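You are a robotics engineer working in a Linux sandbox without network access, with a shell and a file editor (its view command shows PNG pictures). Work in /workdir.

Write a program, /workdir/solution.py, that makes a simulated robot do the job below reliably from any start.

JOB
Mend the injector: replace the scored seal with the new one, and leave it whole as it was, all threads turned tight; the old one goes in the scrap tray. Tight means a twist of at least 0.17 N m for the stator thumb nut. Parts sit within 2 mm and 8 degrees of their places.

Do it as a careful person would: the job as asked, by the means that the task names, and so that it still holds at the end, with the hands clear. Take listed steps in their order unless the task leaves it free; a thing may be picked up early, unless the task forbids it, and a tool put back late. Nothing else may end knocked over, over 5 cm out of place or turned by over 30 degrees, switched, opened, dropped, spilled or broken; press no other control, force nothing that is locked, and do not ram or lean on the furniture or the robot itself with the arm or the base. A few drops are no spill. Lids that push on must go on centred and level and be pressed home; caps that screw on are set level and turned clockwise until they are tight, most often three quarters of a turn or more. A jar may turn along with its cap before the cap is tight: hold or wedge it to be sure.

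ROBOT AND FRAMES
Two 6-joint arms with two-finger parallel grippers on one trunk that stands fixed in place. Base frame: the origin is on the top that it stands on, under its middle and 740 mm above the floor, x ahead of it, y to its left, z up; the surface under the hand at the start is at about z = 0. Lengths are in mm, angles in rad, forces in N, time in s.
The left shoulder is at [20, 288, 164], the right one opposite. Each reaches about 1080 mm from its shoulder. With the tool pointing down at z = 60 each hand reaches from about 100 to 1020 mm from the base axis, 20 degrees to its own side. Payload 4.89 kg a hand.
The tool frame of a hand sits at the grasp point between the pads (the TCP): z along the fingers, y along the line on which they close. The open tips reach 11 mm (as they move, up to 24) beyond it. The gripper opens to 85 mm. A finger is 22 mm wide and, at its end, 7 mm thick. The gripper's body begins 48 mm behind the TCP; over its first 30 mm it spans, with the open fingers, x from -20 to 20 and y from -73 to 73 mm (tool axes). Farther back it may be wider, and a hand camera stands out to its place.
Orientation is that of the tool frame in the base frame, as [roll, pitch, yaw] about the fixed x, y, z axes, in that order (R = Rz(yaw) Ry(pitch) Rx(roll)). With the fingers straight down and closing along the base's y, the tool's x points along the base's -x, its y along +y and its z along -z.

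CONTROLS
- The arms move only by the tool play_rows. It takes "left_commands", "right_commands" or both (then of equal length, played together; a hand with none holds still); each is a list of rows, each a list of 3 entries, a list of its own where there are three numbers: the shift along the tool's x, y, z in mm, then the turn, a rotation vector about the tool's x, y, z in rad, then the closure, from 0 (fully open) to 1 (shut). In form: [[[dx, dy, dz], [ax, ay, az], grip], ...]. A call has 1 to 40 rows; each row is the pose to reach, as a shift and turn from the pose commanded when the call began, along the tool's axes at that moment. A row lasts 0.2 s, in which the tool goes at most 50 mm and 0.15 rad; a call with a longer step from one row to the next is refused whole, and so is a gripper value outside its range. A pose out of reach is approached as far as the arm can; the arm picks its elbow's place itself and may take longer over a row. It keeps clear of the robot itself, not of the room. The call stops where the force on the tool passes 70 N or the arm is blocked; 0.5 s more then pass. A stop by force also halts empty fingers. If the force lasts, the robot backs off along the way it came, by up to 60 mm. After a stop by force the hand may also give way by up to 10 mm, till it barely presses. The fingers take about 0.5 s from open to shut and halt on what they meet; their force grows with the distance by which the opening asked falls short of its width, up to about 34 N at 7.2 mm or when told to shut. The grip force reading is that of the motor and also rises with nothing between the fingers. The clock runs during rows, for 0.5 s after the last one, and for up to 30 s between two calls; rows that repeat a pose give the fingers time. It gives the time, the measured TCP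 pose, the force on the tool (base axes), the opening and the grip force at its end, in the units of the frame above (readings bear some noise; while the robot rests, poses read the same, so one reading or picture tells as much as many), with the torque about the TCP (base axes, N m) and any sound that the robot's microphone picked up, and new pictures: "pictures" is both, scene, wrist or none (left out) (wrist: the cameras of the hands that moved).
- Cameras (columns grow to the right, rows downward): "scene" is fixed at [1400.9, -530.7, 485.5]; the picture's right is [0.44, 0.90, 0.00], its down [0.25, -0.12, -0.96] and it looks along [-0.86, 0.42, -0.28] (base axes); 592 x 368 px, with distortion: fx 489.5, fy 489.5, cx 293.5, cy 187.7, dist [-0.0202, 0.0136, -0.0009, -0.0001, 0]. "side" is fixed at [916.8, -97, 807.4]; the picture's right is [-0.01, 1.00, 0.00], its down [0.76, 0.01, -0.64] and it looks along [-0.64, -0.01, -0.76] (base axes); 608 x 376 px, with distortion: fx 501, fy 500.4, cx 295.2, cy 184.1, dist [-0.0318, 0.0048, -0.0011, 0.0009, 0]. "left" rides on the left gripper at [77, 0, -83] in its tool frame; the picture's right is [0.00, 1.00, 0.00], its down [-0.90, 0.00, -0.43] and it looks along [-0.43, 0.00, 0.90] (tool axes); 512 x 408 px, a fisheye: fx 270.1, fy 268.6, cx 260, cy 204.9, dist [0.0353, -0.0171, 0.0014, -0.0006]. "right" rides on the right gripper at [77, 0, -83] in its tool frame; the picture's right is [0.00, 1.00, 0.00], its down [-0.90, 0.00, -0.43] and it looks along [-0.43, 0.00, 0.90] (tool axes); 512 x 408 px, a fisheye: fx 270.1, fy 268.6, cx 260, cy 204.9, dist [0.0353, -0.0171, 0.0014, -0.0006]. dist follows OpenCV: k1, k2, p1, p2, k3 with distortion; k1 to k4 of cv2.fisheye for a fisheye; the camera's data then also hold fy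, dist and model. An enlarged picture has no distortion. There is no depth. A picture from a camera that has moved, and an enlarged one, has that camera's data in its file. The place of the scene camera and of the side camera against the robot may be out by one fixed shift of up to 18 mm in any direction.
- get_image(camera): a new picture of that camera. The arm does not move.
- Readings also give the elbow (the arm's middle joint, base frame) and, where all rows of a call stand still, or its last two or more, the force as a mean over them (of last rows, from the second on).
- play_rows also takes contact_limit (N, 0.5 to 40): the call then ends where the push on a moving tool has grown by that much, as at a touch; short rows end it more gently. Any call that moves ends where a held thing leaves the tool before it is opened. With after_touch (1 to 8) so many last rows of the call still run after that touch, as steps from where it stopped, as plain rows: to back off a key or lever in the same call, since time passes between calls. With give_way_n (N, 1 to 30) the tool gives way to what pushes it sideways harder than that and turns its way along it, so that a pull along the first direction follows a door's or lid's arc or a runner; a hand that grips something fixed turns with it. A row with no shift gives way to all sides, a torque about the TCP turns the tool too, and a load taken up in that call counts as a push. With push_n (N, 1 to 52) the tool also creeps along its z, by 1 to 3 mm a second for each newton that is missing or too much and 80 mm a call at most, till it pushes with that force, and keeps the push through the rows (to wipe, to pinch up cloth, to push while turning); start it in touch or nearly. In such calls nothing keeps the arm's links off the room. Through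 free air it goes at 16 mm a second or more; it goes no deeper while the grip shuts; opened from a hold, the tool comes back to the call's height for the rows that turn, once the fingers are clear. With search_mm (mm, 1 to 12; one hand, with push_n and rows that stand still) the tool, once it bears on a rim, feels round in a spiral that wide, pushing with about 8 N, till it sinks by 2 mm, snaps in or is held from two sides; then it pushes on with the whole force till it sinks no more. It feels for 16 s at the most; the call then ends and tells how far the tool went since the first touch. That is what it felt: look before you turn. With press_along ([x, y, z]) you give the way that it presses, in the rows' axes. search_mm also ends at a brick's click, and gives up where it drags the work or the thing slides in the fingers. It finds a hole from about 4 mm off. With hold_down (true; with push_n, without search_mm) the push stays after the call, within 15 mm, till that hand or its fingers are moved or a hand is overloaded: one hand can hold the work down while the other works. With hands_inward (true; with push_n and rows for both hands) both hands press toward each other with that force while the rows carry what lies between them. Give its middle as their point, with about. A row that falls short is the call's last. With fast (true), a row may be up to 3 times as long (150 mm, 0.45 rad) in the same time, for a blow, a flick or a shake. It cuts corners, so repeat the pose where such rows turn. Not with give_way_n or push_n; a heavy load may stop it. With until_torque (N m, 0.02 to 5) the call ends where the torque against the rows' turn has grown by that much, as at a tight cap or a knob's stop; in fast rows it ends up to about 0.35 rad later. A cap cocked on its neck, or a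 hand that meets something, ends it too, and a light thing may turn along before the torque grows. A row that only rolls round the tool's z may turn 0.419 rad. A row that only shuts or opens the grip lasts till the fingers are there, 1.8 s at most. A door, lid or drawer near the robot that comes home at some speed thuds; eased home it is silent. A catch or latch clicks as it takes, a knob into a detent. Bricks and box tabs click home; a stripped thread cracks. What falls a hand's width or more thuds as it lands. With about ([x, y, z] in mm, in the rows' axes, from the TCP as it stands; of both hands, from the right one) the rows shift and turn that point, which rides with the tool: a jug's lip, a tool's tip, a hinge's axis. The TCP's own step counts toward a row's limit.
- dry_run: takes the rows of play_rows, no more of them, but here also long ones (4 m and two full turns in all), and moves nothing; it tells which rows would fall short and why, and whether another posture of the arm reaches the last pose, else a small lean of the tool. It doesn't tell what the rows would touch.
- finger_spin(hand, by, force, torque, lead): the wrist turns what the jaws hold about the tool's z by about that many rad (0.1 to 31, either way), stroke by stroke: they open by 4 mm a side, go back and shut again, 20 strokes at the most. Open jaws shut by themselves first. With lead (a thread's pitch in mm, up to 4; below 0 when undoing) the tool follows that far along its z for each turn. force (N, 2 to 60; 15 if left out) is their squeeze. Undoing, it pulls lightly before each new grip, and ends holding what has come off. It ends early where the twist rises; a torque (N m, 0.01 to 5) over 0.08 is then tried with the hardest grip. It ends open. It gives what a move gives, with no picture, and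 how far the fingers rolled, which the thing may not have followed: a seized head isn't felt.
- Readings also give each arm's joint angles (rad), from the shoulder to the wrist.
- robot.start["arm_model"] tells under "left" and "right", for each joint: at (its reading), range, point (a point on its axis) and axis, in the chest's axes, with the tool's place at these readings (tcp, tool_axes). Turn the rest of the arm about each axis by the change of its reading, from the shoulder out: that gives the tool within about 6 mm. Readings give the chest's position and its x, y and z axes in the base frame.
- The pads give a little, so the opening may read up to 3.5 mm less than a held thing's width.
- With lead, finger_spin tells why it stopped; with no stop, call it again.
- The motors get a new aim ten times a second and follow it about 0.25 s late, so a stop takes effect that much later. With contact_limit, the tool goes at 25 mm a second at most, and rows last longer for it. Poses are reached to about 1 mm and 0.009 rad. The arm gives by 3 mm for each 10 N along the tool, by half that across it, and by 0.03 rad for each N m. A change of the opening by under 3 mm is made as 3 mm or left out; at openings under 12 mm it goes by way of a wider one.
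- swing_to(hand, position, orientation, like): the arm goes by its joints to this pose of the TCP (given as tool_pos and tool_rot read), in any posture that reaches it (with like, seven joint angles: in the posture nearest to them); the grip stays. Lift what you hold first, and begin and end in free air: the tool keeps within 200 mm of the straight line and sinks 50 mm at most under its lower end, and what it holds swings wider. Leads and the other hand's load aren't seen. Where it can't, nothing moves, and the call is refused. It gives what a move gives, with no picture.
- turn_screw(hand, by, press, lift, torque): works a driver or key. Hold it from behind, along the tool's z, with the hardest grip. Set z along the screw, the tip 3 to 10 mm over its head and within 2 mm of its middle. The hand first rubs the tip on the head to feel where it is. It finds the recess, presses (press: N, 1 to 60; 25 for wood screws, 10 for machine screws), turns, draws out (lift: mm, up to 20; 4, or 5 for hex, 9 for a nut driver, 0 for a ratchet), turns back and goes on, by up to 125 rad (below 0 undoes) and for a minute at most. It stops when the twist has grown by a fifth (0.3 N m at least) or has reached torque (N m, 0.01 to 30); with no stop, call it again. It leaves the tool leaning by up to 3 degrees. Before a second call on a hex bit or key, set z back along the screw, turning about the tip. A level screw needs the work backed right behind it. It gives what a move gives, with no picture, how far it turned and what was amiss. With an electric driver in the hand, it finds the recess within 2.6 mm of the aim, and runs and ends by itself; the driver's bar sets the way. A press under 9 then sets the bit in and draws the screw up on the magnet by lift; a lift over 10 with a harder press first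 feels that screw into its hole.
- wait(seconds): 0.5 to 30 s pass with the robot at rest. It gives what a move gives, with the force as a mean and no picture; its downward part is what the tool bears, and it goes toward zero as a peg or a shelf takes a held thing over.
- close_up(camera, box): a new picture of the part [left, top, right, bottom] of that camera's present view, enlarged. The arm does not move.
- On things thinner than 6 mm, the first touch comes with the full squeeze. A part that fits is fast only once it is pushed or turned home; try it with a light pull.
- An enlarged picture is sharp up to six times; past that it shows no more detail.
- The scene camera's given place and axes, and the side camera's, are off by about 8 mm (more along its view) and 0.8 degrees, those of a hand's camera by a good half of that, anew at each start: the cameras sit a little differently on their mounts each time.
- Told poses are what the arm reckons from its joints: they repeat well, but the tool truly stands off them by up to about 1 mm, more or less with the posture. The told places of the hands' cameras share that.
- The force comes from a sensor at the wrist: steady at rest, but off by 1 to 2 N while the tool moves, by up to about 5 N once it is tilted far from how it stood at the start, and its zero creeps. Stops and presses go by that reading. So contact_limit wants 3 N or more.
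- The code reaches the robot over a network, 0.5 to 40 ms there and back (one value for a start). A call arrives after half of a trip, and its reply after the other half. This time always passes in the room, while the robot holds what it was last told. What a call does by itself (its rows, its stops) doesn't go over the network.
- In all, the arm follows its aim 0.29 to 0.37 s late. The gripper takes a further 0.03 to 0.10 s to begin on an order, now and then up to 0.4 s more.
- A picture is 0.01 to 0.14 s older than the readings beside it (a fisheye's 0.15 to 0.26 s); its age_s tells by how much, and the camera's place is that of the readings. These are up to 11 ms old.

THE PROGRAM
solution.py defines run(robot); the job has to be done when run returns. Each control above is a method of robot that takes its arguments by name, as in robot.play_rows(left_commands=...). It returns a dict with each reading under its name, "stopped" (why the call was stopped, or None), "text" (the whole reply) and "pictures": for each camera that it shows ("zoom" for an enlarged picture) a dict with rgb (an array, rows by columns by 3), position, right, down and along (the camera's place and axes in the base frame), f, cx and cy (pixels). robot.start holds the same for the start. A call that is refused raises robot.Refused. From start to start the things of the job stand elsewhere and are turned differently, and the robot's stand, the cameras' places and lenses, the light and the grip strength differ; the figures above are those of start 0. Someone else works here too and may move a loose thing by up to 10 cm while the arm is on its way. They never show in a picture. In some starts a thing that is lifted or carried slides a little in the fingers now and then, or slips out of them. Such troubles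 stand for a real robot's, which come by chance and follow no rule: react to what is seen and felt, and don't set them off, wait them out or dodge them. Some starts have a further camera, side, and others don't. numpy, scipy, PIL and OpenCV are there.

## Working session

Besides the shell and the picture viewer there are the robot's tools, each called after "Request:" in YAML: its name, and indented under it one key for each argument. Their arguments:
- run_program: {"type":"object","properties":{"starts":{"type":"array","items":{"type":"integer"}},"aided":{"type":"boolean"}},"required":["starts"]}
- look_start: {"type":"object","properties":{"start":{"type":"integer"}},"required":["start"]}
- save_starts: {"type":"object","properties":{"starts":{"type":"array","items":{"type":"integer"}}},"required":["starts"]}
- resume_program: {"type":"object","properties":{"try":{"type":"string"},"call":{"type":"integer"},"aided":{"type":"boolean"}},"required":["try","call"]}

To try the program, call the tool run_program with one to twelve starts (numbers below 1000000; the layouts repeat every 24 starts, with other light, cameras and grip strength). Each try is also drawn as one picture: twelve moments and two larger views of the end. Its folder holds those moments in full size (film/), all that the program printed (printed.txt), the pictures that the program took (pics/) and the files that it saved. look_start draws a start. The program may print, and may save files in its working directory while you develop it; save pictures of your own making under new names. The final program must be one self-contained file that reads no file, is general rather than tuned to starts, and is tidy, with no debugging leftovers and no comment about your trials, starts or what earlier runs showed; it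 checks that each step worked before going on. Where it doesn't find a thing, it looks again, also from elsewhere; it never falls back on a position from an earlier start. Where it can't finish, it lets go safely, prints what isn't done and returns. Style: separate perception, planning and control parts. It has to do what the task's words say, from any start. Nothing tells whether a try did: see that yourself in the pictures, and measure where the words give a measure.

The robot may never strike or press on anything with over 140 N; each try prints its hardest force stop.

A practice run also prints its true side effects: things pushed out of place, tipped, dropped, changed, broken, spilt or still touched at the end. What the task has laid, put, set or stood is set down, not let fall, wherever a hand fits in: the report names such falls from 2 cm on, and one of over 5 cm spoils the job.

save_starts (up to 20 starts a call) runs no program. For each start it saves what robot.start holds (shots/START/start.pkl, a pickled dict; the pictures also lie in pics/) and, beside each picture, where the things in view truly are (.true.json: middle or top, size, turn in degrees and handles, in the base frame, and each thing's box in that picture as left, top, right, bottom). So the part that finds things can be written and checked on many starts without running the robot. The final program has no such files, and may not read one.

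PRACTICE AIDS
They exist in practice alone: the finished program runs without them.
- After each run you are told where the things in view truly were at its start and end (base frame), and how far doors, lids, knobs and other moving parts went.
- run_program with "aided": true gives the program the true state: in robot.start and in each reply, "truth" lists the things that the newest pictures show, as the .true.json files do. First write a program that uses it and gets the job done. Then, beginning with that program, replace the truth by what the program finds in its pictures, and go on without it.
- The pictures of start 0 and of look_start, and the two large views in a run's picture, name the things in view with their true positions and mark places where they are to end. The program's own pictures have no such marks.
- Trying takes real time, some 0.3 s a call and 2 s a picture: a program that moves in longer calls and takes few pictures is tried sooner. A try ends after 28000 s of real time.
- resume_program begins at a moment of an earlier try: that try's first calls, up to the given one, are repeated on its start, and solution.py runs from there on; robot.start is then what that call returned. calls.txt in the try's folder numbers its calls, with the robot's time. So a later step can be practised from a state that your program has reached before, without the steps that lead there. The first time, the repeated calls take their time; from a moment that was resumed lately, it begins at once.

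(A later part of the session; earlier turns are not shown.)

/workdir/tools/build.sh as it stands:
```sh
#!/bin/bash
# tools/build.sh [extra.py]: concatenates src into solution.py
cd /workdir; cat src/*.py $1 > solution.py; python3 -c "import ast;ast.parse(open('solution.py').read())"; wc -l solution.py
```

```bash
cd /workdir && ls runs | tail -15; grep -n -i "trying\|old\|Giving" runs/032_start45/printed.txt | head; cat tools/faults.py; cat tools/lg; cat dev.py
```

```text
029_start0
030_start0
031_start8
032_start25
032_start31
032_start33
032_start43
032_start45
032_start46
032_start79
032_start81
032_start82
032_start83
032_start84
032_start9
1:[141] FAULT ['travel<sight_tray<scrap', 0, 0] move<travel<sight_tray<scrap_old_seal
2:[142] Trying again: the left hand didn't get there: injected: the held thing left the tool.
4:[236] Trying again: the left hand didn't get there: injected: the held thing left the tool.
5:[395] The injector is mended, and the old seal is in the scrap tray.
"usage: faults.py '{start:[names]}' -> builds solution.py with dev.py and the fault table"
import sys,os,pickle;sys.path.insert(0,'/workdir/tools')
from ld import *
F=dict(nutlift=lambda n,z,*a:('withdraw<remove_nut',n,z,*a),nutdown=lambda n,z,*a:('lower<set_aside<remove_nut',n,z,*a),
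 nutpick=lambda n,z,*a:('withdraw<pick<fit_nut',n,z,*a),nutmate=lambda n,z,*a:('mate<fit_nut',n,z,*a),nutway=lambda n:('travel<lower<set_aside<remove_nut',n,0),
 stlift=lambda z,*a:('pull_off<remove_stator',1,z,*a),stdown=lambda z,*a:('lower<set_aside<remove_stator',1,z,*a),stmate=lambda z,*a:('mate<fit_stator',1,z,*a),
 oldlift=lambda z,*a:('pull_off<scrap',1,z,*a),olddown=lambda z,*a:('lower<scrap',1,z,*a),oldway=lambda:('travel<sight_tray<scrap',1,0),
 newpick=lambda z,*a:('withdraw<pick<fit_new',1,z,*a),newmate=lambda z,*a:('mate<fit_new',1,z,*a),newway=lambda:('sight_injector<fit_new',1,0))
T=[]
for s,fs in eval(sys.argv[1] if len(sys.argv)>1 else '{}',F).items():
    r=survey(s)[3] if s>=24 else pickle.load(open(f'/workdir/shots/{s}/start.pkl','rb'))
    T.append((list(r['left_tool_pos'])+list(r['right_tool_pos']),fs))
os.system('/workdir/tools/build.sh dev.py');open('/workdir/solution.py','a').write('_FAULTS = %r\n'%T)
#!/usr/bin/env python3
# tools/lg RUN from to [width]
import sys,re
run,a,b=sys.argv[1],int(sys.argv[2]),int(sys.argv[3]); w=int(sys.argv[4]) if len(sys.argv)>4 else 160
n=0
for l in open(f'/workdir/runs/{run}/log.txt'):
    m=re.match(r'#(\d+)',l)
    if m: n=int(m.group(1))
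    if a<=n<=b: print(l.rstrip().replace('the force on the tool changed by as much as was asked; the commanded pose now li','TOUCH')[:w])


# ---- dev logging (not part of the final program)
import time as _t, pickle as _pk, sys as _sys
np.set_printoptions(precision=2, suppress=True, linewidth=200)
_log = open('log.txt', 'w', buffering=1); _print = print
def print(*a):
    _print(*a, file=_log)
    if not str(a[0]).startswith(('#', '   ')): _print('[%d]' % _S['n'], *a)
_run, _measure, _cal = run, measure, calibrate
_N = {id(v): k for k, v in list(globals().items()) if k.endswith('_MARKS')}
_S = dict(n=0, clock=0, pics=0)
def measure(picture, marks, guess, height, reach, *a, **k):
    fix, fit = _measure(picture, marks, guess, height, reach, *a, **k)
    print('   measure', _N.get(id(marks)), 'guess', np.array(guess), '%.1f' % height, '->', fix[:4], np.round(fix[4:] * 1000), 'fit %.2f' % fit)
    return fix, fit
def calibrate(*a):
    r = _cal(*a); print('   calibrate', *r); return r
import re as _re
_fs = fit_shape
def fit_shape(*a):
    r = _fs(*a); print('   fit_shape blob', a[2], '->', *r); return r
def _fault(s, where, k):
    h = 'left' if 'left_commands' in k else 'right'; rows = k[h + '_commands']
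    for f in _S['faults']:
        if f[1] > 0 and _re.search(f[0], where):
            last = _S['last']; R = Rotation.from_euler('xyz', last[h + '_tool_rot']).as_matrix(); z0 = last[h + '_tool_pos'][2]
            if last[h + '_grip_force'] < 10 or last[h + '_grip_width'] < 5: continue
            hit = [i for i, r in enumerate(rows) if (z0 + (R @ r[0])[2] - f[2]) * (z0 - f[2]) <= 0] if f[2] else [len(rows) // 2]
            if not hit: continue
            f[1] -= 1
            if f[1]: continue
            i = hit[0]; end = list(rows[i]); g = end[2]
            if f[2]: end[0] = [float(v) for v in np.array(end[0]) * (f[2] - z0) / (R @ end[0])[2]]
            wide = 1 - (last[h + '_grip_width'] + 6) / 85
            side = [float(v) for v in np.add(end[0], [f[3] if len(f) > 3 else 0, 0, 0])]
            tilt = [end[1][0], end[1][1] + (f[4] if len(f) > 4 else 0), end[1][2]]; half = [float(v) for v in np.mean([tilt, end[1]], 0)]
            r = s.r.play_rows(**{h + '_commands': rows[:i] + [end, [side, half, g], [side, tilt, g], [side, tilt, g]] + 3 * [[side, tilt, wide]] + [[end[0], half, wide], [end[0], end[1], wide], end]})
            print('FAULT', f, where)
            return dict(r, stopped='injected: the held thing left the tool')
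class _Spy:
    def __init__(s, robot): s.r = robot; s.start = robot.start; s.Refused = robot.Refused
    def __getattr__(s, name):
        def call(**k):
            f = _sys._getframe(1); names = []
            while f and f.f_code.co_name not in ('attempt', 'run'):
                if not f.f_code.co_name.startswith('_'): names.append(f.f_code.co_name)
                f = f.f_back
            where = '<'.join(names); r = _fault(s, where, k) if name == 'play_rows' else None
            if r is None: r = getattr(s.r, name)(**k)
            _S['n'] += 1
            if name == 'play_rows': _S['last'] = r
            if name == 'dry_run':
                if 'short' in r['text']: print('#%d DRY' % _S['n'], where, r['text'][:200])
                return r
            if name == 'play_rows':
                h = 'left' if 'left_commands' in k else 'right'; R = Rotation.from_euler('xyz', r[h + '_tool_rot']).as_matrix()
                extra = ' | '.join(l[:110] for l in r['text'].split('\n') if not l.startswith(('left', 'right', 'chest', 'clock')))
                print('#%d %.0f' % (_S['n'], r['clock']), h[0], where, r[h + '_tool_pos'], '%.0f' % np.degrees(np.arctan2(R[0, 1], -R[1, 1])), 'F', r[h + '_ft_force'], 'Tz', r[h + '_wrist_torque'][2], 'w', r[h + '_grip_width'], r[h + '_grip_force'], extra)
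            else:
                print('#%d' % _S['n'], name, where)
                for c, p in r.get('pictures', {}).items():
                    _pk.dump(dict(p, rgb=cv2.imencode('.png', p['rgb'])[1]), open('p%03d.pkl' % _S['n'], 'wb'))
            return r
        return call
def run(robot):
    t = _t.time(); _S['faults'] = [list(f) for key, fs in _FAULTS for f in fs if np.allclose(key, np.r_[robot.start['left_tool_pos'], robot.start['right_tool_pos']], atol=0.6)]
    try: _run(_Spy(robot))
    finally: print('real %.0f cpu %.0f' % (_t.time() - t, _t.process_time()))
```

```bash
cd /workdir && tools/lg 032_start43 140 170 230; echo ------; tools/lg 032_start45 134 150 200
```

```text
#140 326 r feel<close_on<seize<retrieve<recover [160.2, -133.5, 26.9] -0 F [-0.5, -0.3, 0.8] Tz 0.0 w 34.3 0.0
#141 328 r jaws<close_on<seize<retrieve<recover [160.2, -133.6, 27.0] -0 F [-0.3, -0.7, 0.7] Tz -0.01 w 23.3 43.9
#142 333 r feel<lift<seize<retrieve<recover [160.3, -133.9, 67.3] -0 F [-0.4, -0.6, -0.3] Tz -0.03 w 23.3 44.5
#143 334 r move<withdraw<lift<seize<retrieve<recover [159.8, -133.4, 180.1] -0 F [-0.6, -0.4, -0.5] Tz -0.02 w 23.3 44.6
#144 DRY can_reach<travel<lower<set_aside<retrieve<recover right hand would fall short: row 15, 16 (row 15: the arm would meet the robot's body; short by 5.0 mm and 0.0 rad; no clear posture reaches the last pose from here; it doe
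#145 DRY can_reach<travel<lower<set_aside<retrieve<recover right hand would fall short: row 18, 19 (row 18: the arm would meet the robot's body; short by 5.0 mm and 0.0 rad; no clear posture reaches the last pose from here; it doe
#146 DRY can_reach<travel<lower<set_aside<retrieve<recover right hand would fall short: row 19, 20 (row 19: the arm would meet the robot's body; short by 5.0 mm and 0.0 rad; no clear posture reaches the last pose from here; it doe
#147 DRY can_reach<travel<lower<set_aside<retrieve<recover right hand would fall short: row 22, 23 (row 22: the arm would meet the robot's body; short by 5.0 mm and 0.0 rad; no clear posture reaches the last pose from here; it doe
#148 DRY can_reach<travel<lower<set_aside<retrieve<recover right hand would fall short: row 20 (row 20: the arm would meet the robot's body; short by 36.0 mm and 0.0 rad; no clear posture reaches the last pose from here; it does w
#149 DRY can_reach<travel<lower<set_aside<retrieve<recover right hand would fall short: row 23 (row 23: the arm would meet the robot's body; short by 36.0 mm and 0.0 rad; no clear posture reaches the last pose from here; it does w
#150 DRY can_reach<travel<lower<set_aside<retrieve<recover right hand would fall short: row 22 (row 22: the arm would meet the robot's body; short by 36.0 mm and 0.0 rad; no clear posture reaches the last pose from here; it does w
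#151 DRY can_reach<travel<lower<set_aside<retrieve<recover right hand would fall short: row 25 (row 25: the arm would meet the robot's body; short by 36.0 mm and 0.0 rad; no clear posture reaches the last pose from here; it does w
#153 340 r move<travel<lower<set_aside<retrieve<recover [152.7, -48.4, 179.8] -112 F [-0.9, -0.7, -0.4] Tz 0.01 w 23.3 44.2
#154 344 r move<travel<lower<set_aside<retrieve<recover [144.5, 36.7, 180.2] 136 F [-1.1, -1.8, 1.5] Tz -0.2 w 23.3 43.8
#155 346 r move<travel<lower<set_aside<retrieve<recover [142.1, 66.9, 180.1] 97 F [0.4, -1.6, 2.1] Tz 0.05 w 23.3 44.3
#156 348 r move<lower<set_aside<retrieve<recover [142.1, 67.1, 66.8] 97 F [-0.1, -1.2, 2.3] Tz 0.0 w 23.3 44.5 the right forearm leant on something, up to 42 N | stops so far: 1 | stopped in row 6 (right hand): the arm was blocked
Trying again: the right hand didn't get there: stopped in row 6 (right hand): the arm was blocked; the commanded pose is now the measured one.
#157 349 r strain<let_go<recover [142.1, 67.1, 66.8] 97 F [0.0, -1.3, 2.3] Tz 0.0 w 23.3 44.3 stops so far: 1
#158 356 r feel<let_go<recover [141.9, 67.3, 181.0] 97 F [-0.6, -1.3, 2.0] Tz -0.08 w 23.3 43.7 stops so far: 1
#159 DRY can_reach<travel<lower<set_aside<let_go<recover right hand would fall short: row 4, 5 (row 4: the arm would meet the robot's body; short by 3.0 mm and 0.0 rad; no clear posture reaches the last pose from here; it does wit
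#160 DRY can_reach<travel<lower<set_aside<let_go<recover right hand would fall short: row 5, 6 (row 5: the arm would meet the robot's body; short by 3.0 mm and 0.0 rad; no clear posture reaches the last pose from here; it does wit
#161 DRY can_reach<travel<lower<set_aside<let_go<recover right hand would fall short: row 8, 9 (row 8: the arm would meet the robot's body; short by 3.0 mm and 0.0 rad; no clear posture reaches the last pose from here; it does wit
#162 DRY can_reach<travel<lower<set_aside<let_go<recover right hand would fall short: row 9, 10 (row 9: the arm would meet the robot's body; short by 3.0 mm and 0.0 rad; no clear posture reaches the last pose from here; it does wi
#163 DRY can_reach<travel<lower<set_aside<let_go<recover right hand would fall short: row 4 (row 4: the arm would meet the robot's body; short by 34.0 mm and 0.0 rad; no clear posture reaches the last pose from here; it does with 
#164 DRY can_reach<travel<lower<set_aside<let_go<recover right hand would fall short: row 5 (row 5: the arm would meet the robot's body; short by 34.0 mm and 0.0 rad; no clear posture reaches the last pose from here; it does with 
#165 DRY can_reach<travel<lower<set_aside<let_go<recover right hand would fall short: row 5 (row 5: the arm would meet the robot's body; short by 34.0 mm and 0.0 rad; no clear posture reaches the last pose from here; it does with 
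#166 DRY can_reach<travel<lower<set_aside<let_go<recover right hand would fall short: row 8 (row 8: the arm would meet the robot's body; short by 34.0 mm and 0.0 rad; no clear posture reaches the last pose from here; it does with 
#168 358 r move<travel<lower<set_aside<let_go<recover [141.9, 67.3, 180.8] 97 F [-0.3, -1.4, 1.9] Tz -0.04 w 23.3 44.3 stops so far: 1
#169 360 r move<lower<set_aside<let_go<recover [141.8, 65.8, 61.8] 97 F [0.1, -1.4, 2.5] Tz 0.03 w 23.3 44.2 the right forearm leant on something, up to 8 N | stops so far: 1
#170 364 r feel<lower<set_aside<let_go<recover [141.4, 66.2, 31.0] 97 F [0.3, -0.7, 3.8] Tz 0.02 w 23.3 44.1 stops so far: 1 | stopped in row 18 (right hand): the force on the tool changed by as much as was asked; the commanded po
------
#135 347 l move<travel<close_on<pull_off<scrap_old_seal [265.9, -131.4, 179.4] -115 F [0.2, 1.0, -0.2] Tz 0.01 w 41.2 0.1
#136 349 l move<settle<close_on<pull_off<scrap_old_seal [265.9, -131.4, 141.0] -115 F [0.3, 1.1, 0.1] Tz 0.03 w 41.2 0.1
#137 352 l feel<close_on<pull_off<scrap_old_seal [265.8, -132.1, 90.7] -115 F [0.2, 0.5, 0.1] Tz 0.03 w 41.2 0.0
#138 353 l jaws<close_on<pull_off<scrap_old_seal [265.4, -132.0, 90.9] -115 F [-2.0, 1.1, 0.5] Tz 0.02 w 32.0 33.5
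#139 358 l feel<lift<pull_off<scrap_old_seal [265.9, -132.0, 128.0] -115 F [0.2, 0.6, -0.2] Tz 0.01 w 32.0 33.4
#140 359 l move<withdraw<lift<pull_off<scrap_old_seal [265.8, -131.8, 179.5] -115 F [0.0, 0.5, -0.4] Tz 0.01 w 32.0 32.8
FAULT ['travel<sight_tray<scrap', 0, 0] move<travel<sight_tray<scrap_old_seal
#142 363 l move<travel<sight_tray<scrap_old_seal [257.1, 33.0, 179.2] -115 F [-0.1, 0.4, -0.3] Tz 0.01 w 22.0 0.0 heard: thud
Trying again: the left hand didn't get there: injected: the held thing left the tool.
#143 364 l strain<let_go<recover [257.1, 33.0, 179.2] -115 F [0.0, 0.5, -0.6] Tz 0.01 w 22.0 0.1
#144 365 l jaws<release<let_go<recover [257.1, 32.9, 180.2] -115 F [0.3, 0.0, -0.4] Tz 0.01 w 42.0 0.1
#145 366 l feel<let_go<recover [257.1, 32.9, 180.2] -115 F [0.3, 0.0, -0.1] Tz 0.01 w 42.0 0.0
#147 368 l move<travel<sight_tray<scrap_old_seal [251.2, 132.6, 180.3] -115 F [0.2, -0.2, -0.1] Tz 0.01 w 42.0 0.0
#148 get_image wide_view<sight_tray<scrap_old_seal
#150 371 l move<travel<look_at<sight<pick<fit_new_seal [273.3, -246.7, 181.4] -115 F [0.4, 0.7, -0.3] Tz 0.0 w 42.0 0.1
```

```bash
cd /workdir && cat src/d_planning.py
```

```text
# ======================================================================================
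# Planning
# ======================================================================================

AMPLE = 25.0        # more clearance than this is no better
CRUISE = 180.0      # height of the TCP at which any load passes over the injector
ARM_MARGIN = 12.0   # what the robot itself keeps between its links
EASY_REACH = (340.0, 700.0)     # from an arm's base; a part may stray from there and be reached

# half holds a box's three half sizes, or a cylinder's radius and half length
Solid = namedtuple("Solid", "name centre axes half rounding")


def block(name, place, centre, half, rounding, tip=0.0):
    """A box with rounded edges, given in a thing's frame and tipped about its x axis."""
    axes = turned(place[2]) @ Rotation.from_rotvec([tip, 0, 0]).as_matrix()
    return Solid(name, placed(centre, place), axes, half, rounding)


def capsule(name, start, end, radius):
    along = np.subtract(end, start, dtype=float)
    axes = np.linalg.svd(along[:, None])[0]
    return Solid(name, np.add(start, end) / 2, axes, (np.linalg.norm(along) / 2, 0, 0), radius)


def post(name, place, radius, top):
    """An upright cylinder on the table."""
    return Solid(name, at_height(place, 0.0), np.eye(3), (radius - 2, top - 2), 2.0)


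MAST = [post("mast", (0, 0), 54, 48), capsule("mast", (0, 0, 40), (0, 0, 70), 40),
        capsule("mast", (0, 0, 115), (-162, 0, 850), 20),
        block("bracket", (0, 0, 0), (-17, 0, 107), (78, 10, 0), 15)]


def leaflet_solids(place, margin=14.0):
    (x, y), (ridge, top) = LEAFLET_HALF, LEAFLET_RIDGE
    sheet = (x, np.hypot(ridge + y, top) / 2, 0)
    props = (0.65 * x, 0.42 * top, 0)
    slope = np.arctan2(top, ridge + y)
    return [block("leaflet", place, (0, (ridge - y) / 2, top / 2), sheet, margin, slope),
            block("leaflet", place, (0, 0, 3 - margin), (x, y, 0), margin),
            block("leaflet", place, (0, 0.55 * y, 0.38 * top), props, margin, 1.95)]


def bench_solids(injector, tray, leaflet):
    solids = list(MAST)
    if injector is not None:
        solids += [block("injector", injector, (0, 0, 0), (*JIG_HALF, JIG_TOP - 1), 1),
                   post("injector", injector, BODY_RADIUS, BODY_TOP),
                   post("injector", injector, SEAL_RADIUS, ROTOR_TOP)]
        solids += [post("injector", stud, STUD_RADIUS, STUD_TOP)
                   for stud in placed(at_height(STUDS, 0.0), injector)]
    if tray is not None:
        x, y = np.subtract(TRAY_HALF, 3)
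        solids.append(block("tray", tray, (0, 0, 0), (x, y, TRAY_FLOOR - 1), 1.5))
        for way in (-1, 1):
            solids += [block("tray", tray, (way * x, 0, 0), (0, y, TRAY_TOP - 3), 4),
                       block("tray", tray, (0, way * y, 0), (x, 0, TRAY_TOP - 3), 4)]
    if leaflet is not None:
        solids += leaflet_solids(leaflet)
    return solids


def arm_solids(side, pose):
    posture = Posture(side, pose)
    tcp, fingers = posture.tcp[0], posture.axes[0, :, 2]
    links = [(a[0], b[0], r) for a, b, r in posture.links]
    links.append((tcp - 30 * fingers, tcp - 85 * fingers, 88))
    return [capsule("arm", a, b, r + ARM_MARGIN) for a, b, r in links]


class Space:
    """The room that one arm has among solids, with its fingers at an opening and a load."""

    def __init__(self, side, solids, opening=FULL_OPENING, load=()):
        self.side, self.solids, self.opening, self.load = side, solids, opening, load

    def without(self, *names):
        solids = [solid for solid in self.solids if solid.name not in names]
        return Space(self.side, solids, self.opening, self.load)

    def distance(self, points):
        """How far points are from the nearest solid."""
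        nearest = np.full(np.shape(points)[:-1], np.inf)
        for solid in self.solids:
            local = np.abs((points - solid.centre) @ solid.axes)
            if len(solid.half) == 2:
                local = np.stack([np.hypot(local[..., 0], local[..., 1]), local[..., 2]], axis=-1)
            beyond = np.maximum(local - solid.half, 0)
            gap = np.sqrt(np.einsum("...i,...i->...", beyond, beyond)) - solid.rounding
            nearest = np.minimum(nearest, gap)
        return nearest

    def clearance(self, poses):
        """The least gap to anything at each pose; below zero where the arm can't stand."""
        poses = np.asarray(poses, float)
        posture = Posture(self.side, poses.reshape(-1, 5))
        arm, arm_radii, link = posture.arm_balls()
        hand, hand_radii = posture.hand_balls(self.opening, self.load)
        centres = np.concatenate([arm, hand], axis=1)
        radii = np.concatenate([arm_radii, hand_radii])
        link = np.r_[link, np.where(np.arange(len(hand_radii)) < len(CAMERA_BALLS), 8, 9)]

        lifted = (link > 1) & (link < 9)
        gaps = [(centres[:, lifted, 2] - radii[lifted]).min(axis=1) - 5,
                2 * AMPLE + 500 * (ROLL_LIMIT - np.abs(posture.roll))]
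        gaps.append((self.distance(centres[:, link > 0]) - radii[link > 0]).min(axis=1))
        for outer, inner in ((link > 4, link < 3), (link > 7, link == 4)):
            apart = np.linalg.norm(centres[:, outer, None] - centres[:, None, inner], axis=-1)
            gaps.append((apart - radii[outer, None] - radii[inner]).min(axis=(1, 2)) - ARM_MARGIN)
        return np.where(posture.reachable, np.min(gaps, axis=0), -100.0).reshape(poses.shape[:-1])

    def shaft(self, poses, top=CRUISE):
        """The least clearance on the way straight down to each pose."""
        poses = np.asarray(poses, float)
        return self.clearance(np.linspace(poses, raised(poses, top), 5)).min(axis=0)


def raised(poses, height):
    """The poses, no lower than a height."""
    poses = np.array(poses, float)
    poses[..., 2] = np.maximum(poses[..., 2], height)
    return poses


def count_alike(pose, others):
    """How many of some poses are much the same as one."""
    return sum(np.all(np.abs(pose - other) < [25, 25, 25, 0.25, 0.1]) for other in others)


def rolled(side, point, count=21):
    """Poses at a point, fingers down, over the wrist's whole range."""
    yaws = middle_yaw(side, point) + np.linspace(-ROLL_LIMIT, ROLL_LIMIT, count)
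    return np.array([[*point, yaw, 0.0] for yaw in yaws])


def swing(side, *stances):
    """The poses on the way through some stances."""
    poses = []
    for start, end in zip(stances, stances[1:]):
        count = int(np.abs(np.subtract(end, start)).max() / 0.08) + 2
        poses += [pose_of(side, stance) for stance in np.linspace(start, end, count)[1:]]
    return np.array(poses)


def parking_paths(space, pose):
    """Ways for an idle arm to stand tall at various headings, the least movement first."""
    now = Posture(space.side, pose).stance[0]
    least = min(space.clearance(pose), 8.0) - 0.5
    for shift, upper in itertools.product(sorted(0.25 * np.arange(-8, 9), key=abs), (1.8, now[1])):
        tall = np.array([now[0], upper, min(1.05, upper - 0.55), np.clip(now[3], -2.5, 2.5), 0.0])
        if -1.3 < -SIDES[space.side] * (now[0] + shift) < 1.9:
            path = swing(space.side, now, tall, tall + [shift, 0, 0, 0, 0])
            if space.clearance(path).min() >= least:
                yield path


def ranked(poses, rooms, yaw, merits=0.0):
    """The poses that have room, those with most room and merit and least turn from a yaw first."""
    merits = merits + np.minimum(rooms, AMPLE) - np.abs(poses[:, 3] - yaw)
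    return [poses[index] for index in np.argsort(-merits) if rooms[index] >= 0]


def densify(corners, shift=20.0, turn=0.2):
    """Poses along straight lines from the first corner, left out, to the last."""
    poses = []
    for start, end in zip(corners, corners[1:]):
        step = np.subtract(end, start)
        count = np.ceil(max(np.linalg.norm(step[:3]) / shift, np.linalg.norm(step[3:]) / turn))
        poses += list(np.linspace(start, end, int(count) + 1)[1:])
    return np.array(poses or [corners[-1]])


def paths(space, start, goal):
    """Free ways from pose to pose, as lists of corners: up, across and down; plain ones first."""
    middle = (start + goal) / 2
    detours = [None, *ring(middle, 100, 8), *ring(middle, 220, 8)]
    at_start, at_goal = space.clearance([start, goal])
    for wanted in (15.0, 6.0, 0.0):
        for detour, height in itertools.product(detours, (CRUISE, 260.0, 350.0, 440.0)):
            first, last = raised([start, goal], height)
            if detour is None:
                crossings = [[], [np.r_[first[:3], last[3:]]], [np.r_[last[:3], first[3:]]]]
            else:
                twists = Posture(space.side, [first, last]).stance[:, 3]
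                yaws = middle_yaw(space.side, detour) + twists
                crossings = [[np.r_[detour, height, yaw, 0.0] for yaw in yaws]]
            for crossing in crossings:
                corners = [first, *crossing, last, goal]
                rooms = space.clearance(densify([start] + corners))
                ramp = 2.0 * np.arange(len(rooms)) - 4
                least = np.minimum(wanted, np.minimum(at_start + ramp, at_goal + ramp[::-1]))
                if np.all(rooms >= least):
                    yield corners


def survey_path(side, pose, veer=0.0):
    """The way to a wide view of the work area that moves only the forearm and the wrist."""
    now = Posture(side, pose).stance[0]
    heading, upper = now[:2]
    rise = (700 - ARM_BASE[side][2] - UPPER_ARM * np.sin(upper)) / FOREARM
    high = np.array([heading, upper, min(np.arcsin(min(rise, 1)), upper - 0.5), *now[3:]])
    away = pose_of(side, [*high[:4], 0.0])[:2] - WORK_CENTRE
    twist = np.clip(wrap(np.arctan2(away[1], away[0]) + veer - heading - np.pi), -2.8, 2.8)
    lean = np.clip(np.arctan2(np.linalg.norm(away) + 100, 700) - 0.26, 0.0, 0.6)
    return swing(side, now, high, [*high[:3], twist, lean])


def viewing_poses(space, target, yaw, height=CRUISE, setbacks=(45.0, 20.0, 0.0), name=""):
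    """Poses from which the camera has a free view down on the named target, best first."""
    poses, merits = [], []
    for rank, setback in enumerate(setbacks):
        turn = np.vstack([rolled(space.side, [*target[:2], height]), [*target[:2], height, yaw, 0]])
        turn[:, :2] -= setback * bearing(turn[:, 3])
        poses.append(turn)
        merits.append(-2.0 * rank - 5 * np.abs(turn[:, 3] - yaw))
    poses, merits = np.vstack(poses), np.concatenate(merits)
    eyes = poses[:, :3] + tool_axes(poses) @ CAMERA_OFFSET
    sight = space.without(name).distance(np.linspace(eyes, target, 12)[:-1]).min(axis=0)
    return ranked(poses, np.minimum(space.clearance(poses), 15), yaw,
                  merits + np.minimum(sight, AMPLE))


def stroke_range(space, point):
    """The longest free range of yaw at a point, as (lowest, highest), or None."""
    poses = rolled(space.side, point, 41)
    runs, count = ndimage.label(space.clearance(poses) >= 0)
    if not count:
        return None
    yaws = poses[runs == np.bincount(runs)[1:].argmax() + 1, 3]
    return (yaws[0], yaws[-1]) if len(yaws) > 7 else None


# ---- Grips

EASY_LEAN = 0.6     # a hand that leans more comes low over the table


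def righting(kind, pose, axis):
    """The lean that brings a gripped part nearest to upright, and the quarter turns then left."""
    if abs(axis @ tool_axes(pose)[:, 1]) < 0.7:
        tip = np.arctan2(axis[:2] @ bearing(pose[3]), axis[2])
        for turns in (0, 1, -1, 2):
            lean = pose[4] + wrap(turns * TURN / 4 - tip)
            if -1.09 - kind.rests[abs(turns)] / 100 <= lean <= EASY_LEAN:
                return lean, abs(turns)
    return 0.0, 1


class Grip:
    """How a part sits in the hand, and how the hand has to lean to set it down."""

    def __init__(self, kind, pose, lie):
        axes = tool_axes(pose)
        self.offset, self.axis = (lie.centre - pose[:3]) @ axes, lie.axis @ axes
        self.kind, self.twist = kind, lie.angle - pose[3]
        self.plan(*righting(kind, pose, lie.axis))
        size = min(kind.radius, 12.0)
        self.load = [(*(self.offset + (size - kind.centre) * self.axis + [*xy, 0.0]), size)
                     for xy in ring((0, 0), kind.radius - size, 8)]

    def plan(self, lean, quarters):
        """Sets the lean for setting the part down, which leaves it quarter turns from upright."""
        self.lean, self.quarters = lean if abs(lean) > 0.04 else 0.0, quarters
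        self.rest = self.kind.rests[quarters]
        self.level = not (quarters or self.lean)

    def lie(self, pose):
        axes = tool_axes(pose)
        return Lie(pose[:3] + axes @ self.offset, pose[3] + self.twist, axes @ self.axis)

    def pose(self, place, foot, yaw):
        pose = np.array([*place[:2], foot + self.rest, yaw, self.lean])
        pose[:3] -= tool_axes(pose) @ self.offset
        return pose

    def poses(self, side, place, foot, period):
        """The poses that bring the part to a place, or turned from it by periods (0: anyhow)."""
        middle = middle_yaw(side, place)
        if period:
            yaws = middle + wrap(place[2] - self.twist + np.arange(0, TURN - 0.1, period) - middle)
        else:
            yaws = rolled(side, [*place[:2], foot])[:, 3]
        return np.array([self.pose(place, foot, yaw) for yaw in yaws])


def grip_poses(side, kind, place, foot):
    """The usual grips on an upright part: in line with a stud, if they have to be."""
    if not kind.shift:
        return rolled(side, [*place[:2], foot + kind.hold])
    middle = middle_yaw(side, place)
    return np.array([[*(place[:2] + kind.shift * bearing(stud_angle(place, index))),
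                      foot + kind.hold, middle + wrap(stud_angle(place, index) + flip - middle), 0]
                     for index in range(3) for flip in (0.0, np.pi)])


def odd_grips(side, kind, lie, by_ends=False):
    """The poses in which a part that lies anyhow can be gripped, and the merit of each."""
    centre, _, axis = lie
    middle, heading = middle_yaw(side, centre), np.arctan2(axis[1], axis[0])
    yaws = middle + wrap(heading + np.arange(36) * TURN / 36 - middle)
    poses, merits = [], []
    for yaw, depth, aside in itertools.product(yaws, (7.0, 4.5, 2.5, 0.0), (0, -2.5, 2.5, -5, 5)):
        askew = abs(axis[:2] @ bearing(yaw + TURN / 4))
        askew = np.sqrt(max(1 - askew ** 2, 0.0)) if by_ends else askew
        tip = np.arctan2(axis[:2] @ bearing(yaw), axis[2])
        leans = [tip] if abs(tip) < EASY_LEAN else []
        for lean in leans + ([] if kind is STATOR else [-0.5, -0.25, 0.0, 0.25, 0.5]):
            pose = np.array([*centre, yaw, lean])
            pose[:3] -= tool_axes(pose) @ [aside, 0.0, FINGER_REACH - depth]
            tips = pose[2] - FINGER_REACH * np.cos(lean) - PAD_HALF_WIDTH * abs(np.sin(lean))
            if askew < 0.35 and tips > 0.8:
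                set_down, quarters = righting(kind, pose, axis)
                poses.append(pose)
                merits.append(1.5 * depth - 0.5 * abs(aside) - 30 * askew - 30 * quarters
                              - 5 * abs(set_down) - 40 * max(-1.1 - set_down, 0))
    return np.reshape(poses, (-1, 5)), np.array(merits)


def tray_spots(tray):
    """The spots at which a seal may be laid in the tray, the best first."""
    return placed([(x, 0, 0) for x in (0, -22, 22)], tray)


def job_room(space, injector, tray, loose):
    """For each stage of the job, the clearance that an arm would have for it.

    loose holds the kind and the place of each part that is to be picked off the table.
    """
    side, there = space.side, space.without("injector", "bracket")
    nuts = placed(at_height(STUDS, NUT_FOOT + NUT.hold), injector)
    strokes = [rolled(side, nut, 13) for nut in nuts]
    scrap = [rolled(side, spot, 13)
             for spot in at_height(tray_spots(tray), TRAY_FLOOR + OLD_SEAL.hold)]
    return np.array([np.percentile(there.clearance(strokes), 15, axis=1).min(),
                     there.shaft(grip_poses(side, OLD_SEAL, injector, ROTOR_TOP)).max(),
                     space.without("tray").shaft(scrap).max(),
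                     *(space.shaft(grip_poses(side, *part, 0.0)).max() for part in loose)])


def share_work(poses, solids, room_for, workers=SIDES):
    """Which arm works and how the other gets out of its way: (side, parking path), or None.

    room_for tells from a Space the clearances that the work needs.
    """
    options = []
    for side in workers:
        idle = other_side(side)
        for path in parking_paths(Space(idle, solids + arm_solids(side, poses[side])), poses[idle]):
            rooms = room_for(Space(side, solids + arm_solids(idle, path[-1]), NEW_SEAL.gape))
            rooms = np.minimum(rooms, 2 * AMPLE)
            merit = min(rooms.min(), AMPLE) + 0.3 * rooms.mean() - 0.1 * len(path)
            options.append((merit - 100 * np.sum(rooms < 0), side, path))
    return max(options, key=lambda option: option[0])[1:] if options else None


class Table:
    """Where the table has been seen to be bare."""

    STEP = 10

    def __init__(self, pictures):
        self.area = grid(WORK_CENTRE, WORK_HALF, self.STEP)
        bare = ndimage.binary_closing(bare_table(pictures, self.area))
        self.margins = self.STEP * ndimage.distance_transform_edt(bare)

    def margin(self, points):
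        """How far the bare table reaches round each of some points."""
        cells = (np.asarray(points)[..., :2] - self.area[0, 0]) / self.STEP
        return ndimage.map_coordinates(self.margins, [cells[..., 1], cells[..., 0]], order=1)

    def strike_out(self, point):
        self.margins = np.minimum(self.margins, np.linalg.norm(self.area - point[:2], axis=-1))

    def free_spots(self, space, kind, near):
        """Spots for a part, those first that are near a place, in easy reach and roomy."""
        spots = self.area[::2, ::2].reshape(-1, 2)
        margins = self.margin(spots) - kind.radius
        reach = np.linalg.norm(spots - ARM_BASE[space.side][:2], axis=1)
        costs = (np.linalg.norm(spots - near[:2], axis=1) - np.minimum(margins, 60)
                 + 1.5 * np.abs(reach - np.clip(reach, *EASY_REACH)))
        chosen = [index for index in np.argsort(costs) if margins[index] > 15][:400]
        if not chosen:
            return []
        poses = np.array([rolled(space.side, [*spots[index], kind.hold], 6) for index in chosen])
        rooms = np.minimum(space.clearance(poses), space.clearance(raised(poses, CRUISE)))
        costs = costs[chosen] - 4 * np.minimum(rooms.min(axis=1), 40)
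        return [spots[chosen[index]] for index in np.argsort(costs) if rooms[index].max() >= 5]

    def landings(self, space, grip, spots, foot, yaw):
        """Yields poses that set a gripped part down, spot by spot.

        A hand that leans far stays over bare table, and a part that isn't upright yet is left
        so that the next grip can turn it further.
        """
        for spot in spots:
            poses, middle = grip.poses(space.side, spot, foot, 0.0), middle_yaw(space.side, spot)
            rooms = space.shaft(poses)
            if abs(grip.lean) > EASY_LEAN and not foot:
                behind = np.multiply.outer((120, TOOL_LENGTH), tool_axes(poses)[..., 2])
                rooms = np.minimum(rooms, self.margin(poses[:, :3] - behind).min(axis=0) - 45)
            if grip.quarters and not foot:
                x, y, _ = (tool_axes(poses) @ grip.axis).T
                again = [[*spot[:2], grip.rest + 18, middle + turn, 0.5]
                         for turn in wrap(np.arctan2(y, x) - middle)]
                rooms = np.minimum(rooms, space.shaft(again) - 10)
            yield from ranked(poses, rooms, yaw if grip.level else middle)[:2]
```

```bash
cd /workdir && grep -l "leant on" runs/*/log.txt; grep -H "leant on" runs/*/log.txt | cut -c1-260; echo; cat runs/*/log.txt | grep -v '^ ' | grep -v DRY | sed -n 's/.* w [0-9.]* [-0-9.]* \(.*\)/\1/p' | tr '|' '\n' | sed 's/[0-9.]\+/N/g; s/^ *//; s/ *$//' | sort | uniq -c | sort -rn | head -30
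```

```text
runs/021_start43/log.txt
runs/032_start43/log.txt
runs/021_start43/log.txt:#450 805 r move<lower<set_aside<retrieve<recover [142.0, 65.1, 60.0] 97 F [0.3, -1.3, 2.9] Tz 0.07 w 23.3 38.9 the right forearm leant on something, up to 9 N
runs/032_start43/log.txt:#156 348 r move<lower<set_aside<retrieve<recover [142.1, 67.1, 66.8] 97 F [-0.1, -1.2, 2.3] Tz 0.0 w 23.3 44.5 the right forearm leant on something, up to 42 N | stops so far: 1 | stopped in row 6 (right hand): the arm was blocked; the
runs/032_start43/log.txt:#169 360 r move<lower<set_aside<let_go<recover [141.8, 65.8, 61.8] 97 F [0.1, -1.4, 2.5] Tz 0.03 w 23.3 44.2 the right forearm leant on something, up to 8 N | stops so far: 1

  23768 
    570 stopped in row N (right hand): the force on the tool changed by as much as was asked; the commanded pose now
    393 stopped in row N (left hand): the force on the tool changed by as much as was asked; the commanded pose now l
    315 stopped in row N (left hand): the torque grew by the amount asked; the commanded pose is now the measured one
    244 stops so far: N
    243 head pan, tilt: [-N, N]
    206 stopped in row N (right hand): the torque grew by the amount asked; the commanded pose is now the measured one
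    198 stopped in row N (right hand): the force on the tool changed by as much as was asked; the commanded pose now l
    193 stopped in row N (right hand): the torque grew by the amount asked; the commanded pose is now the measured on
    144 stopped in row N (left hand): the force on the tool changed by as much as was asked; the commanded pose now li
     26 heard: thud
     17 stopped in row N (left hand): the held thing left the tool; the commanded pose is now the measured one
     14 stopped in row N (right hand): the held thing left the tool; the commanded pose is now the measured one
      3 the right forearm leant on something, up to N N
      3 heard: thud, thud
      1 stopped in row N (right hand): the arm was blocked; the commanded pose is now the measured one
```

```bash
cd /workdir && cat src/a_model.py; ls runs/032_start43 runs/032_start43/film | head -80; cat tools/ld.py
```

```text
"""Replace the rotor seal of the injector valve.

The parts of this file, in order: dimensions and geometry, perception (pictures in, places out),
planning (places in, poses and paths out), control (poses in, robot calls out) and the job.

Lengths are in mm and angles in rad, in the base frame. A *place* is (x, y, angle) of an upright
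thing. A *pose* of a hand is (x, y, z, yaw, lean): yaw is the bearing of the tool's x axis, the
camera's side, and lean turns the fingers from straight down about the line on which they close.
"""
import contextlib
import itertools
from collections import namedtuple

import cv2
import numpy as np
from scipy import ndimage
from scipy.optimize import least_squares
from scipy.spatial.transform import Rotation

# ======================================================================================
# Dimensions and geometry
# ======================================================================================

TURN = 2 * np.pi
THIRD = TURN / 3

JIG_HALF, JIG_TOP = (71.8, 57.8), 12.0
BODY_RADIUS, FACE_RADIUS, BODY_TOP = 39.0, 38.2, 62.0
STUD_CIRCLE, STUD_RADIUS, STUD_TOP = 30.0, 3.0, 98.0
ROTOR_TOP, PIN_TOP = 67.0, 71.0
SEAL_RADIUS, SEAL_HEIGHT = 16.0, 9.0
SCORE_CIRCLES, SCORE_WIDTH = (4.8, 10.8, 12.85), 0.52
GROOVE_CIRCLE, GROOVE_WIDTH, GROOVE_SPAN = 7.96, 1.3, TURN / 6
STATOR_HEIGHT, FLANGE_HEIGHT, BOSS_RADIUS = 38.0, 22.0, 16.8
PORT_CIRCLE, PORT_RADIUS = 10.5, 2.6
NUT_RADIUS, NUT_HEIGHT, BORE_RADIUS, PITCH = 12.0, 30.0, 3.45, 1.0
STEM_RADIUS, STEM_HEIGHT = 7.0, 18.0
STATOR_TOP = BODY_TOP + STATOR_HEIGHT
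NUT_FOOT = BODY_TOP + FLANGE_HEIGHT
NUT_TOP = NUT_FOOT + NUT_HEIGHT
TRAY_HALF, TRAY_FLOOR, TRAY_TOP = (65.0, 50.0), 4.0, 26.0
LEAFLET_HALF, LEAFLET_RIDGE = (210.0, 96.0), (55.0, 265.0)

SIDES = {"left": -1.0, "right": 1.0}
ARM_BASE = {"left": np.array([60.0, 420.0, 164.0]), "right": np.array([60.0, -420.0, 164.0])}
UPPER_ARM, FOREARM, WRIST_OFFSET, WRIST_LINK, TOOL_LENGTH = 425.0, 392.0, 134.0, 100.0, 242.0
ROLL_LIMIT = 2.88
FULL_OPENING, PAD_HALF_WIDTH, PAD_THICKNESS = 85.0, 11.0, 7.0
FINGER_REACH, SHUT_REACH = 22.6, 23.4   # of the tips beyond the TCP: half open, and shut
CAMERA_OFFSET = np.array([77.0, 0.0, -83.0])
# The camera and the box opposite it, as balls (x, y, z, radius) in the tool's frame.
CAMERA_BALLS = [(80, y, -97, 17) for y in (-7, 7)]
BOX_BALLS = [(-39, y, z, 15) for y in (-8, 8) for z in (-109, -91)]
UP = np.array([0.0, 0.0, 1.0])


def wrap(angle, period=TURN):
    """The equivalent of the angle that is nearest to zero."""
    return (angle + period / 2) % period - period / 2


def bearing(angle):
    """Unit vectors in the plane."""
    return np.stack([np.cos(angle), np.sin(angle)], axis=-1)


def ring(centre, radius, count, phase=0.0):
    """Points evenly spaced on a circle."""
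    return np.asarray(centre)[:2] + radius * bearing(phase + TURN * np.arange(count) / count)


def at_height(xy, z):
    """Points of the plane, lifted to a height."""
    xy = np.asarray(xy, float)[..., :2]
    return np.concatenate([xy, np.broadcast_to(z, xy.shape[:-1])[..., None]], axis=-1)


def turned(angle):
    """The rotation about the vertical."""
    cos, sin = np.cos(angle), np.sin(angle)
    return np.array([[cos, -sin, 0.0], [sin, cos, 0.0], [0.0, 0.0, 1.0]])


def placed(points, place):
    """Points of a thing's own frame, in the base frame."""
    return np.asarray(points, float) @ turned(place[2]).T + at_height(place, 0.0)


def grid(centre, half, step):
    """A square grid of points in the plane, indexed by row (y) and column (x)."""
    ticks = step * np.arange(-round(half / step), round(half / step) + 1)
    return np.stack(np.meshgrid(centre[0] + ticks, centre[1] + ticks), axis=-1)


def stud_angle(injector, index=0):
    """The bearing of a stud from the injector's axis."""
    return injector[2] + TURN / 4 + index * THIRD


def tool_axes(pose):
    """The tool's axes, as columns, for one pose or many."""
    pose = np.asarray(pose, float)
    ahead = at_height(bearing(pose[..., 3]), 0.0)
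    cos, sin = np.cos(pose[..., 4:5]), np.sin(pose[..., 4:5])
    return np.stack([cos * ahead - sin * UP, np.cross(ahead, UP), -sin * ahead - cos * UP], -1)


def other_side(side):
    return "right" if side == "left" else "left"


def heading_of(side, wrist):
    """The bearing of the arm's plane when its wrist stands over a point."""
    away = np.asarray(wrist)[..., :2] - ARM_BASE[side][:2]
    distance = np.maximum(np.linalg.norm(away, axis=-1), WRIST_OFFSET)
    offset = SIDES[side] * np.arcsin(WRIST_OFFSET / distance)
    return np.arctan2(away[..., 1], away[..., 0]) - offset


def middle_yaw(side, xy):
    """The yaw in the middle of the wrist's range, for fingers that point down at xy."""
    return heading_of(side, xy) + np.pi


def pose_of(side, stance):
    """The pose for a stance: heading, slopes of upper arm and forearm, yaw from heading, lean."""
    heading, upper, fore, twist, lean = stance
    ahead, aside, _ = turned(heading).T
    pose = np.array([0.0, 0.0, 0.0, heading + np.pi + twist, lean])
    fingers = tool_axes(pose)[:, 2]
    link = np.cross(fingers, aside)
    out, rise = UPPER_ARM * bearing(upper) + FOREARM * bearing(fore)
    pose[:3] = (ARM_BASE[side] + out * ahead + rise * UP + SIDES[side] * WRIST_OFFSET * aside
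                + WRIST_LINK * link / np.linalg.norm(link) + TOOL_LENGTH * fingers)
    return pose


class Posture:
    """The arm, elbow up, at each of a number of poses."""

    def __init__(self, side, poses):
        poses = np.atleast_2d(poses)
        self.tcp, self.axes = poses[:, :3], tool_axes(poses)
        base, fingers = ARM_BASE[side], self.axes[..., 2]
        wrist = self.tcp - TOOL_LENGTH * fingers
        heading = heading_of(side, wrist)
        ahead = at_height(bearing(heading), 0.0)
        link = np.cross(fingers, np.cross(UP, ahead))
        off_axis = np.linalg.norm(link, axis=-1)
        link /= off_axis[:, None] + 1e-9
        bend = wrist - WRIST_LINK * link
        out, rise = np.sum((bend - base) * ahead, axis=-1), bend[:, 2] - base[2]
        span = np.hypot(out, rise)
        spread = (UPPER_ARM ** 2 + span ** 2 - FOREARM ** 2) / (2 * UPPER_ARM * span)
        slope = (np.arctan2(rise, out) + np.arccos(np.clip(spread, -1, 1)))[:, None]
        elbow = base + UPPER_ARM * (np.cos(slope) * ahead + np.sin(slope) * UP)

        roll = np.arctan2(-np.sum(link * self.axes[..., 1], -1),
                          -np.sum(link * self.axes[..., 0], -1))
        wound = poses[:, 3] - heading - np.pi
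        self.roll = wound + wrap(roll - wound)
        fore = np.arctan2((bend - elbow)[:, 2], np.sum((bend - elbow) * ahead, axis=-1))
        self.stance = np.stack([heading, slope[:, 0], fore, wound, poses[:, 4]], axis=-1)
        self.reachable = ((span > 130) & (span < 800) & (off_axis > 0.3) & (slope[:, 0] < 2.7)
                          & (np.linalg.norm((wrist - base)[:, :2], axis=-1) > 175))

        aside = SIDES[side] * np.cross(UP, ahead)
        shoulder = np.broadcast_to(base, elbow.shape)
        self.links = [  # as capsules: one end, the other end, radius
            (shoulder - 130 * UP, shoulder + 20 * UP, 66),
            (shoulder + 38 * aside, shoulder + 158 * aside, 60),
            (shoulder + 138 * aside, elbow + 138 * aside, 50),
            (elbow + 147 * aside, elbow + 27 * aside, 55),
            (elbow + 7 * aside, bend - 127 * aside, 40),
            (bend - 147 * aside, bend, 42),
            (bend - 10 * link, wrist + 10 * link, 42),
            (wrist - 20 * fingers, self.tcp - 88 * fingers, 40)]

    def arm_balls(self):
        """Balls that fill the links: centres, radii and the link of each."""
        counts = (3, 4, 9, 3, 10, 4, 4, 5)
        centres = [np.linspace(a, b, n, axis=1) for (a, b, _), n in zip(self.links, counts)]
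        link = np.repeat(np.arange(len(counts)), counts)
        return np.concatenate(centres, axis=1), np.array([r for *_, r in self.links])[link], link

    def hand_balls(self, opening, load=()):
        """Balls that fill the hand, its camera first, and a load: centres and radii."""
        finger = [(0, opening / 2 + 6, -10, 13), (0, opening / 2 + 14, -32, 17),
                  (0, 0.3 * opening + 28, -60, 21)]
        finger += itertools.product(np.linspace(-PAD_HALF_WIDTH, PAD_HALF_WIDTH, 5),
                                    opening / 2 + np.linspace(0, PAD_THICKNESS, 3),
                                    (FINGER_REACH, 8), (0,))
        fingers = [(x, way * y, z, radius) for x, y, z, radius in finger for way in (-1, 1)]
        balls = np.array([*CAMERA_BALLS, *BOX_BALLS, *fingers, *load], float)
        return self.tcp[:, None] + balls[:, :3] @ self.axes.transpose(0, 2, 1), balls[:, 3]


runs/032_start43:
calls.txt
film
film.png
log.txt
p004.pkl
p005.pkl
p010.pkl
p014.pkl
p017.pkl
p021.pkl
p024.pkl
p027.pkl
p049.pkl
p056.pkl
p085.pkl
p088.pkl
p092.pkl
p095.pkl
p099.pkl
p103.pkl
p107.pkl
p126.pkl
p130.pkl
p134.pkl
p175.pkl
p197.pkl
p204.pkl
p215.pkl
p222.pkl
p232.pkl
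p235.pkl
p242.pkl
p245.pkl
p259.pkl
p262.pkl
p266.pkl
p270.pkl
p273.pkl
p284.pkl
p288.pkl
p314.pkl
p317.pkl
p327.pkl
p331.pkl
p341.pkl
p344.pkl
p354.pkl
p358.pkl
p389.pkl
p392.pkl
p401.pkl
p405.pkl
p436.pkl
p439.pkl
p448.pkl
p452.pkl
p481.pkl
pics
printed.txt
solution.py

runs/032_start43/film:
00_0s.png
01_46s.png
02_70s.png
03_122s.png
04_179s.png
05_230s.png
06_322s.png
07_403s.png
08_556s.png
09_762s.png
10_845s.png
11_984s.png
import pickle,glob,json,numpy as np,sys
sys.path.insert(0,'/workdir/tools')
def survey(s):
    return pickle.load(open(f'/workdir/data/survey{s}.pkl','rb'))
def src():
    return ''.join(open(f).read() for f in sorted(glob.glob('/workdir/src/*.py')))
def load(g):
    open('/tmp/sol.py','w').write(src());exec(compile(src(),'/tmp/sol.py','exec'),g)
np.set_printoptions(precision=2,suppress=True,linewidth=170)
from mont import mont
import cv2,re
def shot(run,n):
    p=pickle.load(open(f'/workdir/runs/{run}/p{n:03d}.pkl','rb')); p['rgb']=cv2.imdecode(p['rgb'],1); return p
import os
def log(run): return open(f'/workdir/runs/{run}/'+('log.txt' if os.path.exists(f'/workdir/runs/{run}/log.txt') else 'printed.txt')).read().split('\n')
def nums(s): return [float(x) for x in re.findall(r'-?\d+\.?\d*(?:e-?\d+)?',s)]
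def mount_of(run):
    l=[l for l in log(run) if l.startswith('   calibrate')]; return np.array(nums(l[-1])[:6]) if l else np.zeros(6)
def shots(run,pat):
    "(n, following measure lines) of pictures whose stack matches"
    L=log(run); out=[]
    for i,l in enumerate(L):
        m=re.match(r'#(\d+) (close_up|get_image) (.*)',l)
        if m:
            ms=[]; j=i+1
            while j<len(L) and L[j].startswith('   '): ms.append(L[j]); j+=1
            if re.search(pat,l+' '.join(ms)): out.append((int(m.group(1)),ms))
    return out
def table_of(g,run,side=None):
    "table colour of the working hand's camera, from the survey"
    L=log(run); hand=[l for l in L if 'jaws<calibrate_camera' in l][0].split()[2]
    ns=[n for n,_ in shots(run,'wide_view<survey')]
    return g['Picture'](shot(run,ns[0] if hand=='l' else ns[1])).table
def pic(g,run,n):
    return g['Picture'](shot(run,n),mount_of(run),table_of(g,run))
def bgr(p): return np.ascontiguousarray((p.shot if hasattr(p,'shot') else p)['rgb'][...,::-1])
def cases(): return pickle.load(open('/workdir/data/cases.pkl','rb'))
def case_pics(g,c): return [g['Picture'](dict(s,rgb=cv2.imdecode(s['rgb'],1)),c['mount'],c['table']) for s in c['shots']]
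```

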